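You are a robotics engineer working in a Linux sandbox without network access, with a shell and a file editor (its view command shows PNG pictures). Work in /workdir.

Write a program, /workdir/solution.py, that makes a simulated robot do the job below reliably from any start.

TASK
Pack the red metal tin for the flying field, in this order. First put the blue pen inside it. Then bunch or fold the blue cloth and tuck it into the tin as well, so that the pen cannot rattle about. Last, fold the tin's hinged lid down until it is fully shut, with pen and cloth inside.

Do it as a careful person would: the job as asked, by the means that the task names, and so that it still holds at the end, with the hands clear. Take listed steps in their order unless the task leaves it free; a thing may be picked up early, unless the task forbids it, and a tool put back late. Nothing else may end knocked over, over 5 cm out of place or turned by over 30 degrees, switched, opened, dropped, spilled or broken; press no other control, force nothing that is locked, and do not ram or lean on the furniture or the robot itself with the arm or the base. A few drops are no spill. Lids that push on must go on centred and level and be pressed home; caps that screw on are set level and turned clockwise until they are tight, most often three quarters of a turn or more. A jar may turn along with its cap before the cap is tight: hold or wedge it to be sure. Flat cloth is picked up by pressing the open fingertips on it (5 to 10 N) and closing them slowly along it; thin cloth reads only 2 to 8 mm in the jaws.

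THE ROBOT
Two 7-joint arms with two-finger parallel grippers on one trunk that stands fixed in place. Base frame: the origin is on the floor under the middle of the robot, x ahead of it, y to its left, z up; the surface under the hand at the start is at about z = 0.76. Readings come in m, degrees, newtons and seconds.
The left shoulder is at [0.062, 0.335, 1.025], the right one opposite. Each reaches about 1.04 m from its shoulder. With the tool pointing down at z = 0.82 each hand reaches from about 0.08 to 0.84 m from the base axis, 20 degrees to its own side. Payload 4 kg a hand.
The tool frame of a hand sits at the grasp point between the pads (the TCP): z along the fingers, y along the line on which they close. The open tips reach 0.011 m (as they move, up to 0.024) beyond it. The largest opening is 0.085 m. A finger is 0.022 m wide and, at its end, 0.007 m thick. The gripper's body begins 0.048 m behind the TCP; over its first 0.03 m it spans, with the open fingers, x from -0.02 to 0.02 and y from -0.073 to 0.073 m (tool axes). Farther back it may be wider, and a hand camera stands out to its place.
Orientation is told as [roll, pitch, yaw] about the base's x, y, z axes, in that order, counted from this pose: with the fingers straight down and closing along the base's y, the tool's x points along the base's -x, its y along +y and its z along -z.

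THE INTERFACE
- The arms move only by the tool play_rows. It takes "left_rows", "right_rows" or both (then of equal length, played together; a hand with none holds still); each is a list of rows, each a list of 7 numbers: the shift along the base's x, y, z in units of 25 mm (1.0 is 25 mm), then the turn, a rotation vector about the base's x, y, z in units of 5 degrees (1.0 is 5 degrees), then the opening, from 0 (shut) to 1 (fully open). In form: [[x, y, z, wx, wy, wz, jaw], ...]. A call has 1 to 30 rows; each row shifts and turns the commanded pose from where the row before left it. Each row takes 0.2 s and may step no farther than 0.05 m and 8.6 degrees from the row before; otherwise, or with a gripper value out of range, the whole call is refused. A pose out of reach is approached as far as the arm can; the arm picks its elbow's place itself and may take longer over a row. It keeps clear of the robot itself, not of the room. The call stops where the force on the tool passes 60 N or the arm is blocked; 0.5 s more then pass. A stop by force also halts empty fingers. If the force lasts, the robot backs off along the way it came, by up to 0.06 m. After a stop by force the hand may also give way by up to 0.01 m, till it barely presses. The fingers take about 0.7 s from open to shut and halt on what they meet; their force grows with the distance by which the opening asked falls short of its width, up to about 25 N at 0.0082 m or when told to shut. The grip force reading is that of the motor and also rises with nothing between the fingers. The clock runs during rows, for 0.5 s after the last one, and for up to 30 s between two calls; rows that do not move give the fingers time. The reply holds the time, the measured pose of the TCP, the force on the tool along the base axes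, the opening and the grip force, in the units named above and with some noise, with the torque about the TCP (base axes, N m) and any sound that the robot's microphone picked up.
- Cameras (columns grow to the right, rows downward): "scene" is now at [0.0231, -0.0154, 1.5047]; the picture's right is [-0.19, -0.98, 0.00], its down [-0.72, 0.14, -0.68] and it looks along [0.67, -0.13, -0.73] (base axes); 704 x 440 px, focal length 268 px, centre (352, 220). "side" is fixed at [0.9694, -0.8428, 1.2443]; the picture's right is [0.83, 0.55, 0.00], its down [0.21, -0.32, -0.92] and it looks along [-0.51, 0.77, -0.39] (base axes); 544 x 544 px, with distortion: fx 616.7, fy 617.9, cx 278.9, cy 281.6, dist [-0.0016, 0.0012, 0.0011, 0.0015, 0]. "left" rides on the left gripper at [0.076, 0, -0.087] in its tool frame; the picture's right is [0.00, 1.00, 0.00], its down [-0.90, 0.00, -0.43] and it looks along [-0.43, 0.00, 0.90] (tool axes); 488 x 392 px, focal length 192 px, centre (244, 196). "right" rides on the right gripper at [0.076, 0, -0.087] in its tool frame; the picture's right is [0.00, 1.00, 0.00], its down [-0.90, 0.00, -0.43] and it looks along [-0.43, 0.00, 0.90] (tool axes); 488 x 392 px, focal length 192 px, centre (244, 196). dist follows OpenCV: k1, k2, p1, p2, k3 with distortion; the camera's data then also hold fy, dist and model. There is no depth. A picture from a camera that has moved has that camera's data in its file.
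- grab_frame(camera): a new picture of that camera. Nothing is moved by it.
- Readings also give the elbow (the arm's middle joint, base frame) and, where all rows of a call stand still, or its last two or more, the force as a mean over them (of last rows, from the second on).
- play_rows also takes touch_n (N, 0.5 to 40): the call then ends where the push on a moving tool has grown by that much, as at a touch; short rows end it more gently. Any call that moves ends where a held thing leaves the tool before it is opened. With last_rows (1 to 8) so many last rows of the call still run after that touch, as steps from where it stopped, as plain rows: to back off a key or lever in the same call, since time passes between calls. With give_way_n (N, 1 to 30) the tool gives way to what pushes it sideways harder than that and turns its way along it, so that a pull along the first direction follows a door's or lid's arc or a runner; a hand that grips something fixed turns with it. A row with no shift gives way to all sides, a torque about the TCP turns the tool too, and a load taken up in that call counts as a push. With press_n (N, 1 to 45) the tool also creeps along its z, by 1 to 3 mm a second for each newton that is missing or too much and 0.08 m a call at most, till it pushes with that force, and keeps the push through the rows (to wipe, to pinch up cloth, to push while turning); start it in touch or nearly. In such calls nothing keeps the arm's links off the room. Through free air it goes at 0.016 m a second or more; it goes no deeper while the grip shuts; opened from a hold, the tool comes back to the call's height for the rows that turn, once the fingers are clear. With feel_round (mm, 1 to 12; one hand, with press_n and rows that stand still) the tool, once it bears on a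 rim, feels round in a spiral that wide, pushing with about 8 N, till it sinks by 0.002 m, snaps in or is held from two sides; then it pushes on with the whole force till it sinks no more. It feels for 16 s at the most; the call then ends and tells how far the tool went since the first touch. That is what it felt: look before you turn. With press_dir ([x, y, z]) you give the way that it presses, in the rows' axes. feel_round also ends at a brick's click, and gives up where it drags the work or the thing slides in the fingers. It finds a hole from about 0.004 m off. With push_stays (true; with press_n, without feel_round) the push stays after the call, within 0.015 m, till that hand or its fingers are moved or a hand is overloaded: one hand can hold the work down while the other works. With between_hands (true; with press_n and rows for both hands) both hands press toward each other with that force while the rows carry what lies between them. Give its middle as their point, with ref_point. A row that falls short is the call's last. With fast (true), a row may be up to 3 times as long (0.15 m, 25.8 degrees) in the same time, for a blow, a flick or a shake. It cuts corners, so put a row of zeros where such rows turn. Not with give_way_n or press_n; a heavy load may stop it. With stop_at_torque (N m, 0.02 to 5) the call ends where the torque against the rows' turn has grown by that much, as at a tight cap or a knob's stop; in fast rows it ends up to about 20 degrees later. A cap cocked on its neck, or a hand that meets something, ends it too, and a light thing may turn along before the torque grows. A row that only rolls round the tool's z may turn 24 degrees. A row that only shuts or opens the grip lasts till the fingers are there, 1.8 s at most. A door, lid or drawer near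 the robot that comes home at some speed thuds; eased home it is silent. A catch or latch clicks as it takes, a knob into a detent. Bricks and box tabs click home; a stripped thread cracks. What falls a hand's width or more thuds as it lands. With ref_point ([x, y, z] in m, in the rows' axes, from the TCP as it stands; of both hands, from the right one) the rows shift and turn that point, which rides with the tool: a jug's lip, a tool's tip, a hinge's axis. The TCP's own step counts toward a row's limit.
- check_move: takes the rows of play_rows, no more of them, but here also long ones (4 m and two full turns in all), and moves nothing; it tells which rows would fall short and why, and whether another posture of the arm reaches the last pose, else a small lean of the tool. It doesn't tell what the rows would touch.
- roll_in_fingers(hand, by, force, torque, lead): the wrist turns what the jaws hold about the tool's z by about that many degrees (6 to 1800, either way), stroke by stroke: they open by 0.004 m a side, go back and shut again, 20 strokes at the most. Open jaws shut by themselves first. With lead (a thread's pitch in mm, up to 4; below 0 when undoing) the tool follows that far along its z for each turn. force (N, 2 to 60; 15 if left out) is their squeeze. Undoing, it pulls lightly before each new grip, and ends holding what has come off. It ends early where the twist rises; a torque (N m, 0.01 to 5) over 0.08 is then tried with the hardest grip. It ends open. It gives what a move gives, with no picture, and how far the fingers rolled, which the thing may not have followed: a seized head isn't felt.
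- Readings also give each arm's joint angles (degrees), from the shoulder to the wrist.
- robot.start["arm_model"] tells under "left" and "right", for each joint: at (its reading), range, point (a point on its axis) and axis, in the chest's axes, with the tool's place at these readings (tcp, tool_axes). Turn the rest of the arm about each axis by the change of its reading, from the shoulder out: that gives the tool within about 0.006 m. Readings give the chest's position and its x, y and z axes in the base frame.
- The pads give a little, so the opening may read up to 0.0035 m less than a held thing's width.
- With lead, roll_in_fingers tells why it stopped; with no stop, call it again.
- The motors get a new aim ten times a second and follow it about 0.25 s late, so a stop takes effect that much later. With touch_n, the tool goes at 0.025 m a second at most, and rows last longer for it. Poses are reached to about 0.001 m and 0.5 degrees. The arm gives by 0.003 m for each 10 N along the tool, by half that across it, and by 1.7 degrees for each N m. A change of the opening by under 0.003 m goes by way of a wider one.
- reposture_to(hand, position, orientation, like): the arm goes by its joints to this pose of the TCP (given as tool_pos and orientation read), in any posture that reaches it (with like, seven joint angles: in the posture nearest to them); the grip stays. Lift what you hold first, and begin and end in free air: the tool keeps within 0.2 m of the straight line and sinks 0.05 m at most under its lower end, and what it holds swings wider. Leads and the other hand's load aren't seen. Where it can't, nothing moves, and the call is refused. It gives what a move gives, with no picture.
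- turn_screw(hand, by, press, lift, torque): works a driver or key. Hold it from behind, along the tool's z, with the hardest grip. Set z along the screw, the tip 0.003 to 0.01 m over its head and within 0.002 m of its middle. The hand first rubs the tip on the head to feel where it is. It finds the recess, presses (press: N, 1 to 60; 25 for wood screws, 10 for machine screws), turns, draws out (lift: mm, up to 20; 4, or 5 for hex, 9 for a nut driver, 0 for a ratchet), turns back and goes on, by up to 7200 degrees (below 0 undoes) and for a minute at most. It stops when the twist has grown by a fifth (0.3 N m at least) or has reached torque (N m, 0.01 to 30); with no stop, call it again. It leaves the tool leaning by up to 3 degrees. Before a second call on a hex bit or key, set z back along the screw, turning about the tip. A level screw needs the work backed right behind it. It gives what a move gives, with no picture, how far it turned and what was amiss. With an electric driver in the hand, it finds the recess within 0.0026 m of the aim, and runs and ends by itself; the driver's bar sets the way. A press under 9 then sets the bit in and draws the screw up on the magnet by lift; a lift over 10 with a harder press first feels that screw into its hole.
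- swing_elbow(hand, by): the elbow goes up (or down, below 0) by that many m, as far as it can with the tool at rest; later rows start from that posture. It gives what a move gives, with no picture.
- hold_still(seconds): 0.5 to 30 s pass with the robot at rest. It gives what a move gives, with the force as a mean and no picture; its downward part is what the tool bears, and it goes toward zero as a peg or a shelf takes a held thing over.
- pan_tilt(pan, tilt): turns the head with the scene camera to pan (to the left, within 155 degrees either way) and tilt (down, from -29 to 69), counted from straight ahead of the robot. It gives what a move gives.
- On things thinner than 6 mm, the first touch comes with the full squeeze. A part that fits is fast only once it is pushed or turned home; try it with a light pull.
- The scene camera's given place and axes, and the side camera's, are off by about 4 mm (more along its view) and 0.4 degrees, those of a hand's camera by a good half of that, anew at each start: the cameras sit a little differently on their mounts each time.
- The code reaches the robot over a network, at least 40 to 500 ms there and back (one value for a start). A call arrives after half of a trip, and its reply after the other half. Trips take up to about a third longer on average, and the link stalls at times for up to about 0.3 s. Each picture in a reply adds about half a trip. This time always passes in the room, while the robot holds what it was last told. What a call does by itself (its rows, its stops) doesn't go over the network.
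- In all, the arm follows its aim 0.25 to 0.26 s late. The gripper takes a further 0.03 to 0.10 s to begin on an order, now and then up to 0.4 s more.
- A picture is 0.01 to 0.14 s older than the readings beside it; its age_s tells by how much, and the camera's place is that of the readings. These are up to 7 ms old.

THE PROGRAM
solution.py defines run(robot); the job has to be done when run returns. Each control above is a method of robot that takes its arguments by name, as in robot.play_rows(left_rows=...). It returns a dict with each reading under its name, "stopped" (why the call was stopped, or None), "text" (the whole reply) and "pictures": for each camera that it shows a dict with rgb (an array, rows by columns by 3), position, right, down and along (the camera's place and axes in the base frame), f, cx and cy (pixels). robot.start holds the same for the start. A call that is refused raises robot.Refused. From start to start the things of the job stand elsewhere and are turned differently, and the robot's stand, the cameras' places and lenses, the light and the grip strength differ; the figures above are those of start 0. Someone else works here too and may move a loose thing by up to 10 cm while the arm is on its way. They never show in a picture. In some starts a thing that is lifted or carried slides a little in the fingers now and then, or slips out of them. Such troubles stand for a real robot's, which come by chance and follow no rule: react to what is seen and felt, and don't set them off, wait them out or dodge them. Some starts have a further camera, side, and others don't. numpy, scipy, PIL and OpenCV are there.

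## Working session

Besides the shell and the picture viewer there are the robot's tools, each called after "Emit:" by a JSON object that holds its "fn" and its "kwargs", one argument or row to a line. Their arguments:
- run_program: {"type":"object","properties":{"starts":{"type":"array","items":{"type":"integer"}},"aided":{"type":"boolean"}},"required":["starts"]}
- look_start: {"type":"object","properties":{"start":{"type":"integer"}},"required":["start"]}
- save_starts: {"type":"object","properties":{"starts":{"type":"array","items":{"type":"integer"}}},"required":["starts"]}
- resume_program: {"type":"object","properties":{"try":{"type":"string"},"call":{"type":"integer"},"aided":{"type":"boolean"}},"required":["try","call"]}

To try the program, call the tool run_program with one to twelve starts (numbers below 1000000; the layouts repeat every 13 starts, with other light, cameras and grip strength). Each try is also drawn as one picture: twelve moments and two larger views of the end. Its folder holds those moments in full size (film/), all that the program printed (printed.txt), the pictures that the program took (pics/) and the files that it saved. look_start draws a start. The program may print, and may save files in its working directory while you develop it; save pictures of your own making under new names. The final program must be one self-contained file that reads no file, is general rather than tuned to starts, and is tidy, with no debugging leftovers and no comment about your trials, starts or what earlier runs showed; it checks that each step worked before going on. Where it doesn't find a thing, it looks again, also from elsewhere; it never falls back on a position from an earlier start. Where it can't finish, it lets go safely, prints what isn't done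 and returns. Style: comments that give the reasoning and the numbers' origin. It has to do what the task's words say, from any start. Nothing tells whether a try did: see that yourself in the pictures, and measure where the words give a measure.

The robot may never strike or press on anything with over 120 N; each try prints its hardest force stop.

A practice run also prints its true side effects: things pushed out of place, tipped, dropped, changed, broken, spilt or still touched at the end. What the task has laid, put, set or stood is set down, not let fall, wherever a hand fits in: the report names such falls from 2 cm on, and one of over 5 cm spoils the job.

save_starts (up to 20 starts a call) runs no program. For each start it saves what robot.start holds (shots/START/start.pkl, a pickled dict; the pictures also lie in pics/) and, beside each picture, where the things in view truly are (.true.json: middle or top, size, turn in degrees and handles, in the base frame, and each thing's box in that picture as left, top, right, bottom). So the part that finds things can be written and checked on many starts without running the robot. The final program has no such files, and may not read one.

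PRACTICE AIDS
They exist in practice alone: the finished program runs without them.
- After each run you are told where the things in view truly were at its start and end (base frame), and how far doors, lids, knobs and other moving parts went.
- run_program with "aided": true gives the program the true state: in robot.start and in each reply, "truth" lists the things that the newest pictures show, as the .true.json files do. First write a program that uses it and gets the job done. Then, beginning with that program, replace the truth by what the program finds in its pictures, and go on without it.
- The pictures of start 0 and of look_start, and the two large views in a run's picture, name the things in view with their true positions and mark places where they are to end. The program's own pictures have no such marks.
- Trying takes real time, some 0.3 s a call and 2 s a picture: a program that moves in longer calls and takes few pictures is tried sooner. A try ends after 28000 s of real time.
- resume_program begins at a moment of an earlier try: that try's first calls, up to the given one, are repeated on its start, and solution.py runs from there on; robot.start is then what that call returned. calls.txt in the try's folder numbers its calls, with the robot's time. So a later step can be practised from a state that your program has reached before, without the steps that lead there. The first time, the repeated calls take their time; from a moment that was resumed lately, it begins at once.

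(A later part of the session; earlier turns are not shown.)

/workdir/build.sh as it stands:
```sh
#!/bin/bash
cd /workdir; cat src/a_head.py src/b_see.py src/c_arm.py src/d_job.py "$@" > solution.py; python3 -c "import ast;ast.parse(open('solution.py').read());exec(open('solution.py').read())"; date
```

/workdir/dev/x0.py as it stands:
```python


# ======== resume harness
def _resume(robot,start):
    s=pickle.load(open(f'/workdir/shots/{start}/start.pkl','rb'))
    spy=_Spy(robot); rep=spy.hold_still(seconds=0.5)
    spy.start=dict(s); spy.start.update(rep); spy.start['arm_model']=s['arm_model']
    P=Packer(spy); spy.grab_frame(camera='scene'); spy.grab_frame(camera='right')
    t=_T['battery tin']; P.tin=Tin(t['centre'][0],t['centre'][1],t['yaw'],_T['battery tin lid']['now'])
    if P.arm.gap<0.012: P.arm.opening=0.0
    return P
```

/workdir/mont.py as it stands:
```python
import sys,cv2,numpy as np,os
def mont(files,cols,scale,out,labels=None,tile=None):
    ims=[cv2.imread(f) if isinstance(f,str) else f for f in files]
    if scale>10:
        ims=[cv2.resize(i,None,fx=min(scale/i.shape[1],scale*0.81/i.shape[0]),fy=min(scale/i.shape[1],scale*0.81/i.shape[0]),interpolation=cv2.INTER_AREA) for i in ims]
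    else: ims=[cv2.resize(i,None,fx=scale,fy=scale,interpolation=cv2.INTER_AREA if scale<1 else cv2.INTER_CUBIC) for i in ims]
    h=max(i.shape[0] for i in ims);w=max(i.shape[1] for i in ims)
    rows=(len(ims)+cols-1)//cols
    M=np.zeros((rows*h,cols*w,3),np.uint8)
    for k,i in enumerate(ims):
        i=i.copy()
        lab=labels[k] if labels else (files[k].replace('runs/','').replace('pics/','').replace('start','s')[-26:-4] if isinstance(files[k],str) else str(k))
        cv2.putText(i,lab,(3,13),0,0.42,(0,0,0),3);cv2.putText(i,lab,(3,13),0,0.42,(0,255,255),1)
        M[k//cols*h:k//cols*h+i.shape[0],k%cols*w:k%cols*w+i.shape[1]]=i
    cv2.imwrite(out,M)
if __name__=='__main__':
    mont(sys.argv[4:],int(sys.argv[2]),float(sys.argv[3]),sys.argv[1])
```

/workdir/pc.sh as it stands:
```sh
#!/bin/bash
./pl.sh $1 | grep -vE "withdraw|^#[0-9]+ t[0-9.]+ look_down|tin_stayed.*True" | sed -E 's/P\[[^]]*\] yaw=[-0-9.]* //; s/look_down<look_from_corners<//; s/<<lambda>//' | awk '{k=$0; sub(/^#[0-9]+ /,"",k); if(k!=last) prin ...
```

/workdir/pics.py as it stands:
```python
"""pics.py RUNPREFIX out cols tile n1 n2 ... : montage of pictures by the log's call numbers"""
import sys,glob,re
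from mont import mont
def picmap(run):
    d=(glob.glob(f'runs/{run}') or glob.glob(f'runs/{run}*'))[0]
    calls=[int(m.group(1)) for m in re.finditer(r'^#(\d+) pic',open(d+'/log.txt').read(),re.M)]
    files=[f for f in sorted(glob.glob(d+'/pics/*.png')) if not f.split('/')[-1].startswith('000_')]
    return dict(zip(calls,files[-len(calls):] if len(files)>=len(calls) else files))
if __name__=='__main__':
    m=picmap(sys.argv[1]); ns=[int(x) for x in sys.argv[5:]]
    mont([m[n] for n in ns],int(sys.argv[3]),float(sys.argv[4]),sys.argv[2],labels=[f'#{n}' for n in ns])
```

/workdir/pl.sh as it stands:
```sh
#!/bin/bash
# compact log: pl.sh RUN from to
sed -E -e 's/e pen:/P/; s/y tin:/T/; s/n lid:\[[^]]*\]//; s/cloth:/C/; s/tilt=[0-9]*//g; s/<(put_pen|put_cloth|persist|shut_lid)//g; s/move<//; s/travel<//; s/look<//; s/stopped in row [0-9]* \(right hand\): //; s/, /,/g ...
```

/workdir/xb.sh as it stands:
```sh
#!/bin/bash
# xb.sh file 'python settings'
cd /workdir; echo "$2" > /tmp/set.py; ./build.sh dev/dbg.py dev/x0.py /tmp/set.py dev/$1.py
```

```bash
cd /workdir && ./pc.sh 013 5; ./xb.sh x1 'START=3;DROP=(0.085,0.02,-0.04);LID=False;ATTEMPTS=4'
```

```text
#5 t108.4 set_opening r [0.3481,0.076,0.9351] [12,0,-150] F [0.4,-0.4,0.3] g 0.0199 0 
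#7 look_down<find_tin T[0.373,0.035,0.793] yaw=-150.0 now=102.0 C3,-56,39 -95,-28,48 -90,-51,63 94,-66,32 86,-30,26 top73
 => find_tin Tin(0.3728,0.0351,209.5,101.7)[ 0.0011 -0.0007 0.0049 -0.1005 -0.2915 -0.0681]
#11 survey_cloth T[0.373,0.035,0.793] yaw=-150.0 now=102.0 C3,-56,39 -95,-28,48 -90,-51,63 94,-66,32 86,-30,26 top73
 => survey_cloth [0.2436 46x[ 0.002 -0.044]]
#15 survey_cloth T[0.373,0.035,0.793] yaw=-150.0 now=102.0 C3,-56,39 -95,-28,48 -90,-51,63 94,-66,32 86,-30,26 top73
 => survey_cloth [0.2390 46x[ 0.002 -0.044]]
#18 t138.4 tuck r [0.3598,0.0579,0.8852] [-12,0,-151] F [-0.2,-0.4,-0.1] g 0.0 24 
#19 t141.0 feel<tuck r [0.3592,0.0585,0.8368] [-12,0,-151] F [-0.8,0.2,-0.4] g 0.0 25 
#20 t143.7 feel<tuck r [0.3778,0.0259,0.7997] [12,0,-151] F [-0.5,0.6,0.8] g 0.0 25 
#23 survey_cloth T[0.373,0.035,0.793] yaw=-150.0 now=102.0 C3,-56,39 -95,-28,48 -90,-51,63 94,-66,32 87,-29,27 top73
 => survey_cloth [0.2506 47x[ 0. -0.044]]
#26 t163.7 tuck r [0.3585,0.0609,0.8836] [-12,0,-150] F [0.4,-0.1,0.1] g 0.0 25 
#27 t166.4 feel<tuck r [0.3587,0.0608,0.8417] [-12,0,-150] F [0.1,0.2,0.8] g 0.0 25 TOUCH 
#28 t169.4 feel<tuck r [0.3773,0.0262,0.8008] [12,0,-151] F [-0.1,0.3,0.0] g 0.0 25 
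#31 survey_cloth T[0.373,0.035,0.793] yaw=-150.0 now=102.0 C2,-56,38 -95,-30,38 -91,-51,61 95,-66,34 91,-37,41 top71
 => survey_cloth [0.2050 47x[ 0. -0.044]]
#34 t189.5 tuck r [0.3603,0.0581,0.886] [-12,0,-150] F [-0.5,-0.9,1.0] g 0.0 25 
#35 t192.1 feel<tuck r [0.3605,0.058,0.8368] [-12,0,-150] F [0.6,-0.5,-0.1] g 0.0 25 
#36 t194.8 feel<tuck r [0.3786,0.0251,0.7998] [12,0,-151] F [0.1,0.2,-0.1] g 0.0 25 
#39 survey_cloth T[0.373,0.035,0.793] yaw=-150.0 now=102.0 C2,-56,38 -95,-30,38 -91,-51,61 95,-66,34 91,-37,41 top71
 => survey_cloth [0.2081 47x[ 0. -0.044]]
#42 t214.9 tuck r [0.358,0.059,0.8848] [-12,0,-150] F [-0.2,0.3,0.8] g 0.0 25 
#43 t217.5 feel<tuck r [0.3583,0.059,0.8362] [-12,0,-150] F [-0.2,-0.1,0.2] g 0.0 25 
#44 t220.2 feel<tuck r [0.3765,0.0261,0.7989] [12,0,-151] F [-0.1,-0.9,0.3] g 0.0 25 
#47 survey_cloth T[0.373,0.035,0.793] yaw=-150.0 now=102.0 C2,-56,38 -95,-30,37 -90,-52,63 95,-66,34 91,-39,41 top69
 => survey_cloth [0.2075 47x[ 0. -0.044]]
#51 survey_cloth T[0.373,0.035,0.793] yaw=-150.0 now=102.0 C2,-56,38 -95,-30,37 -90,-52,63 95,-66,34 91,-39,41 top69
 => survey_cloth [0.2098 46x[ 0.002 -0.044]]
#54 t246.8 tuck r [0.357,0.0588,0.8838] [-12,0,-151] F [0.5,0.3,0.6] g 0.0 25 
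#55 t249.5 feel<tuck r [0.3572,0.0595,0.8416] [-12,0,-151] F [1.7,-0.6,0.6] g 0.0 25 TOUCH 
#56 t252.4 feel<tuck r [0.3759,0.0246,0.8011] [12,0,-150] F [-0.3,0.2,-0.6] g 0.0 24 
#59 survey_cloth T[0.373,0.035,0.793] yaw=-150.0 now=102.0 C4,-55,38 -95,-30,35 -89,-52,57 96,-62,39 94,-38,63 top69
 => survey_cloth [0.2053 47x[ 0. -0.044]]
#62 t272.3 tuck r [0.3585,0.059,0.885] [-12,0,-150] F [0.6,0.6,0.3] g 0.0 25 
#63 t274.9 feel<tuck r [0.3574,0.0584,0.8375] [-12,0,-150] F [-0.5,-0.1,0.9] g 0.0 24 
#64 t277.6 feel<tuck r [0.3765,0.025,0.7996] [12,0,-150] F [0.2,-0.3,0.5] g 0.0 25 
#67 survey_cloth T[0.373,0.035,0.793] yaw=-150.0 now=102.0 C3,-55,38 -95,-30,34 -89,-50,58 96,-62,40 94,-38,62 top69
 => survey_cloth [0.1908 46x[ 0.002 -0.044]]
#71 survey_cloth T[0.373,0.035,0.793] yaw=-150.0 now=102.0 C3,-55,38 -95,-30,34 -89,-50,58 96,-62,40 94,-38,62 top69
 => survey_cloth [0.1924 47x[ 0. -0.044]]
#75 look_down<find_cloth T[0.373,0.035,0.793] yaw=-150.0 now=102.0 C3,-55,38 -95,-30,34 -89,-50,58 96,-62,40 94,-38,62 top69
 => cloth_in Cloth([0.337 0.081 0.76 ],28,L0.226,A0.0092,True)
#76 t302.9 pick_cloth r [0.3192,0.1097,0.854] [0,-20,-62] F [-0.2,0.1,0.7] g 0.0851 0 
#77 pick_cloth T[0.373,0.035,0.793] yaw=-150.0 now=102.0 C3,-55,38 -95,-30,34 -89,-50,58 96,-62,40 94,-38,62 top69
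 => cloth_in Cloth([0.366 0.033 0.76 ],29,L0.205,A0.0237,False)
Trying again: the cloth is no longer where it was.
#80 survey_cloth T[0.373,0.035,0.793] yaw=-150.0 now=102.0 C3,-55,38 -95,-30,34 -89,-50,58 96,-62,40 94,-38,62 top69
 => survey_cloth [0.1924 47x[ 0. -0.044]]
#84 look_down<find_cloth T[0.373,0.035,0.793] yaw=-150.0 now=102.0 C3,-55,38 -95,-30,34 -89,-50,58 96,-62,40 94,-38,62 top69
 => cloth_in Cloth([0.336 0.085 0.76 ],28,L0.226,A0.0095,True)
#85 t318.0 pick_cloth r [0.3202,0.1078,0.8553] [0,-16,-62] F [-1.1,-0.1,0.1] g 0.0851 0 
#86 pick_cloth T[0.373,0.035,0.793] yaw=-150.0 now=102.0 C3,-55,38 -95,-30,34 -89,-50,58 96,-62,40 94,-38,62 top69
 => cloth_in Cloth([0.359 0.038 0.76 ],29,L0.191,A0.0204,False)
Trying again: the cloth is no longer where it was.
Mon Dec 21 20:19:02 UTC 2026
```

Emit:
{"fn": "resume_program", "kwargs": {
  "try": "009_start3",
  "call": 43,
  "aided": true
}}

```text
start 3: the program ran to its end; ended at 375 s after 105 calls; force stops 0; side effects: none; picture: runs/014_start3/film.png
truly, at the start (base frame, m): blue pen middle [0.808, -0.351, 0.765], turned -163.0 degrees; battery tin middle [0.373, 0.035, 0.793], turned -150.0 degrees; lint-free cloth middle [0.402, -0.427, 0.761]; battery tin lid middle [0.404, -0.019, 0.878], turned to 102.0 degrees (shut 0.0, open 102.0); usb supply plug middle [0.63, -0.24, 0.783], turned -90.0 degrees; third propeller nut middle [0.578, -0.555, 0.869], turned -90.0 degrees; third motor middle [0.578, -0.555, 0.834], turned to 0.0 degrees (shut 0.0, open 360.0); bench scale tare button middle [0.566, 0.116, 0.779], slid to -0.0 (shut 0.0, open 0.002); cell checker middle [0.675, -0.125, 0.77], turned -78.0 degrees; servo tester mains cord middle [0.644, 0.049, 0.77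]; servo tester mains plug middle [0.685, 0.01, 0.785], turned -90.0 degrees; yellow note pad middle [0.741, -0.396, 0.763], turned 73.0 degrees; bench scale middle [0.645, 0.165, 0.769], turned -90.0 degrees
truly, at the end (base frame, m): blue pen middle [0.398, 0.005, 0.768], turned -150.0 degrees; battery tin middle [0.373, 0.035, 0.793], turned -150.0 degrees; lint-free cloth middle [0.345, 0.011, 0.775]; battery tin lid middle [0.404, -0.019, 0.878], turned to 102.0 degrees (shut 0.0, open 102.0); bench scale tare button middle [0.566, 0.116, 0.779], slid to -0.0 (shut 0.0, open 0.002); servo tester mains cord middle [0.644, 0.049, 0.77]
truly, parts that move: battery tin lid turns from 0 (shut) to 102 (open) degrees: 102 at the start, 102 to 102 on the way, 102 at the end; third motor turns from 0 (shut) to 360 (open) degrees: 0 at the start, 0 to 0 on the way, 0 at the end; bench scale tare button slides from 0 (shut) to 2 (open) mm: -0 at the start, -0 to -0 on the way, -0 at the end; servo tester switch turns from -22 (shut) to 22 (open) degrees: -22 at the start, -22 to -22 on the way, -22 at the end; servo tester knob turns from 0 (shut) to 180 (open) degrees: 90 at the start, 90 to 90 on the way, 90 at the end; top drawer unit drawer slides from 0 (shut) to 455 (open) mm: 0 at the start, 0 to 0 on the way, 0 at the end
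```

```bash
cd /workdir && ./pc.sh 014 5
```

```text
#5 t108.6 set_opening r [0.2939,-0.0018,0.9458] [12,0,-150] F [0.2,-0.3,0.7] g 0.0199 0 
#7 look_down<find_tin T[0.373,0.035,0.793] yaw=-150.0 now=102.0 C82,-7,44 15,4,3 29,-50,69 141,-8,3 127,42,5 top78
 => find_tin Tin(0.3734,0.0333,209.7,100.5)[ 0.0002 -0.0002 0.005 0.0365 -0.0622 -0.0287]
#11 survey_cloth T[0.373,0.035,0.793] yaw=-150.0 now=102.0 C82,-7,44 15,4,3 29,-50,69 141,-8,3 127,42,5 top78
 => survey_cloth [0.3133 16x[ 0.046 -0.043]]
#15 survey_cloth T[0.373,0.035,0.793] yaw=-150.0 now=102.0 C82,-7,44 15,4,3 29,-50,69 141,-8,3 127,42,5 top78
 => survey_cloth [0.3122 16x[ 0.046 -0.043]]
#18 t139.7 tuck r [0.319,0.0339,0.8856] [-12,0,-150] F [-0.9,1.4,0.4] g 0.0001 25 
#19 t142.2 feel<tuck r [0.3184,0.0342,0.8374] [-12,0,-150] F [0.4,0.1,-0.1] g 0.0001 24 
#20 t145.0 feel<tuck r [0.3372,0.0014,0.8003] [12,0,-150] F [-0.8,0.3,0.2] g 0.0001 25 
#23 survey_cloth T[0.373,0.035,0.793] yaw=-150.0 now=102.0 C74,7,37 0,39,22 2,-1,8 125,-30,11 105,52,22 top76
 => survey_cloth [0.2574 17x[0.095 0.008]]
#26 t162.0 tuck r [0.3061,-0.0089,0.8836] [12,-8,-152] F [-0.6,0.4,-0.2] g 0.0001 24 
#27 t165.5 feel<tuck r [0.3078,-0.0077,0.8116] [12,-7,-152] F [3.3,1.7,0.6] g 0.0001 25 
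#28 t168.1 feel<tuck r [0.3506,0.0077,0.7986] [12,0,-150] F [-0.4,0.5,0.0] g 0.0001 24 
#31 survey_cloth T[0.373,0.035,0.793] yaw=-150.0 now=102.0 C69,1,35 -6,12,8 11,-18,3 123,-48,54 102,52,66 top71
 => survey_cloth [0.3409 21x[ 0.095 -0. ]]
#34 t185.0 tuck r [0.3034,-0.0028,0.8835] [8,-8,-151] F [0.9,-0.9,0.5] g 0.0001 25 
#35 t188.6 feel<tuck r [0.3042,-0.0029,0.8124] [8,-8,-151] F [-0.4,0.6,-0.3] g 0.0001 25 
#36 t191.3 feel<tuck r [0.3506,0.0093,0.7999] [12,0,-150] F [-0.3,0.6,0.2] g 0.0001 25 
#39 survey_cloth T[0.373,0.035,0.793] yaw=-150.0 now=102.0 C57,7,28 -6,8,6 89,-52,89 101,5,78 32,40,24 top89
 => survey_cloth [0.3143 16x[ 0.095 -0.01 ]]
#42 t208.2 tuck r [0.2989,0.0015,0.8844] [0,-4,-150] F [0.5,-1.1,-0.5] g 0.0001 25 
#43 t211.3 feel<tuck r [0.2999,0.0022,0.833] [0,-4,-150] F [0.4,-1.2,2.2] g 0.0001 24 TOUCH 
#44 t212.6 feel<tuck r [0.306,0.0027,0.83] [2,-3,-150] F [-0.9,0.7,-0.4] g 0.0001 25 TOUCH 
#47 survey_cloth T[0.373,0.035,0.793] yaw=-150.0 now=102.0 C58,8,25 -3,5,6 86,-44,73 100,7,68 32,39,25 top78
 => survey_cloth [0.3196 16x[ 0.095 -0.01 ]]
#51 survey_cloth T[0.373,0.035,0.793] yaw=-150.0 now=102.0 C58,8,25 -3,5,6 86,-44,73 100,7,68 32,39,25 top78
 => survey_cloth [0.3181 16x[ 0.095 -0.01 ]]
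#54 t235.7 tuck r [0.3,0.0041,0.885] [1,-4,-150] F [-0.4,0.1,0.5] g 0.0001 25 
#55 t239.3 feel<tuck r [0.2994,0.0046,0.8132] [1,-4,-150] F [0.1,-0.6,0.3] g 0.0001 25 
#56 t242.0 feel<tuck r [0.3515,0.0116,0.7996] [13,0,-150] F [0.2,0.0,-0.4] g 0.0001 24 
#59 survey_cloth T[0.373,0.035,0.793] yaw=-150.0 now=102.0 C55,9,23 -4,5,4 66,-43,11 99,6,68 22,38,18 top77
 => survey_cloth [0.2861 11x[ 0.096 -0. ]]
#62 t259.0 tuck r [0.3056,0.0011,0.8845] [9,-8,-151] F [-0.4,-0.3,-0.8] g 0.0001 25 
#63 t262.0 feel<tuck r [0.3049,-0.0001,0.8378] [9,-8,-151] F [0.6,0.6,2.3] g 0.0001 24 TOUCH 
#64 t265.1 feel<tuck r [0.3518,0.0103,0.8006] [12,0,-150] F [0.4,-0.6,-0.3] g 0.0001 24 
#67 survey_cloth T[0.373,0.035,0.793] yaw=-150.0 now=102.0 C54,9,22 -4,3,3 66,-43,11 99,6,68 26,39,23 top78
 => survey_cloth [0.2907 11x[ 0.096 -0. ]]
#70 t282.1 tuck r [0.3038,-0.0014,0.8855] [8,-8,-151] F [0.3,-1.5,0.9] g 0.0001 25 
#71 t285.7 feel<tuck r [0.3039,-0.001,0.8143] [8,-8,-151] F [0.3,-0.2,1.4] g 0.0001 24 
#72 t288.4 feel<tuck r [0.3513,0.0113,0.8015] [12,0,-150] F [-1.1,-1.1,-0.3] g 0.0001 25 
#75 survey_cloth T[0.373,0.035,0.793] yaw=-150.0 now=102.0 C52,9,22 -5,4,3 66,-42,11 100,7,68 24,40,25 top77
 => survey_cloth [0.3069 11x[ 0.096 -0. ]]
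#78 t305.4 tuck r [0.3039,-0.0004,0.8856] [8,-8,-151] F [0.5,-0.2,-0.1] g 0.0001 25 
#79 t309.0 feel<tuck r [0.3032,-0.0004,0.8146] [8,-8,-151] F [0.6,0.0,1.5] g 0.0001 25 
#80 t311.7 feel<tuck r [0.35,0.0104,0.8021] [12,0,-150] F [0.0,-0.4,0.0] g 0.0001 25 
#83 survey_cloth T[0.373,0.035,0.793] yaw=-150.0 now=102.0 C51,9,22 -5,3,12 66,-43,11 100,7,68 25,41,25 top77
 => survey_cloth [0.3097 11x[ 0.096 -0. ]]
#87 survey_cloth T[0.373,0.035,0.793] yaw=-150.0 now=102.0 C51,9,22 -5,3,12 66,-43,11 100,7,68 25,41,25 top77
 => survey_cloth [0.3097 11x[ 0.096 -0. ]]
#90 t335.5 tuck r [0.3035,-0.0014,0.8865] [8,-8,-151] F [-0.9,-0.1,0.0] g 0.0001 25 
#91 t339.1 feel<tuck r [0.3031,-0.002,0.8155] [8,-8,-151] F [0.8,0.7,0.9] g 0.0001 24 
#92 t340.6 feel<tuck r [0.3162,0.0009,0.8115] [9,-6,-151] F [0.4,1.1,1.2] g 0.0001 24 TOUCH 
#95 survey_cloth T[0.373,0.035,0.793] yaw=-150.0 now=102.0 C54,11,18 8,31,18 -2,-2,12 94,-43,26 92,41,22 top62
 => survey_cloth [0.2748 [[0.0955 0.0160]]]
#98 t357.8 tuck r [0.3122,-0.0117,0.8858] [16,-11,-154] F [0.9,0.7,0.7] g 0.0001 25 
#99 t361.4 feel<tuck r [0.3122,-0.0121,0.8123] [16,-11,-154] F [-0.4,0.3,1.3] g 0.0001 25 
#100 t364.1 feel<tuck r [0.3508,0.0102,0.8003] [12,1,-150] F [-0.6,0.2,0.4] g 0.0001 25 
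#103 survey_cloth T[0.373,0.035,0.793] yaw=-150.0 now=102.0 C36,7,15 -13,23,12 -18,-14,12 94,-43,37 72,43,18 top48
 => survey_cloth [0.2964 []]
```

```bash
cd /workdir && python3 pics.py 013 v/a.png 4 400 11 13 67 77 && python3 pics.py 014 v/b.png 4 400 11 13 67 69 && python3 -c "
import cv2,numpy as np
cv2.imwrite('v/a.png',np.vstack([cv2.imread('v/a.png'),cv2.imread('v/b.png')]))"
```

```text
(no output)
```

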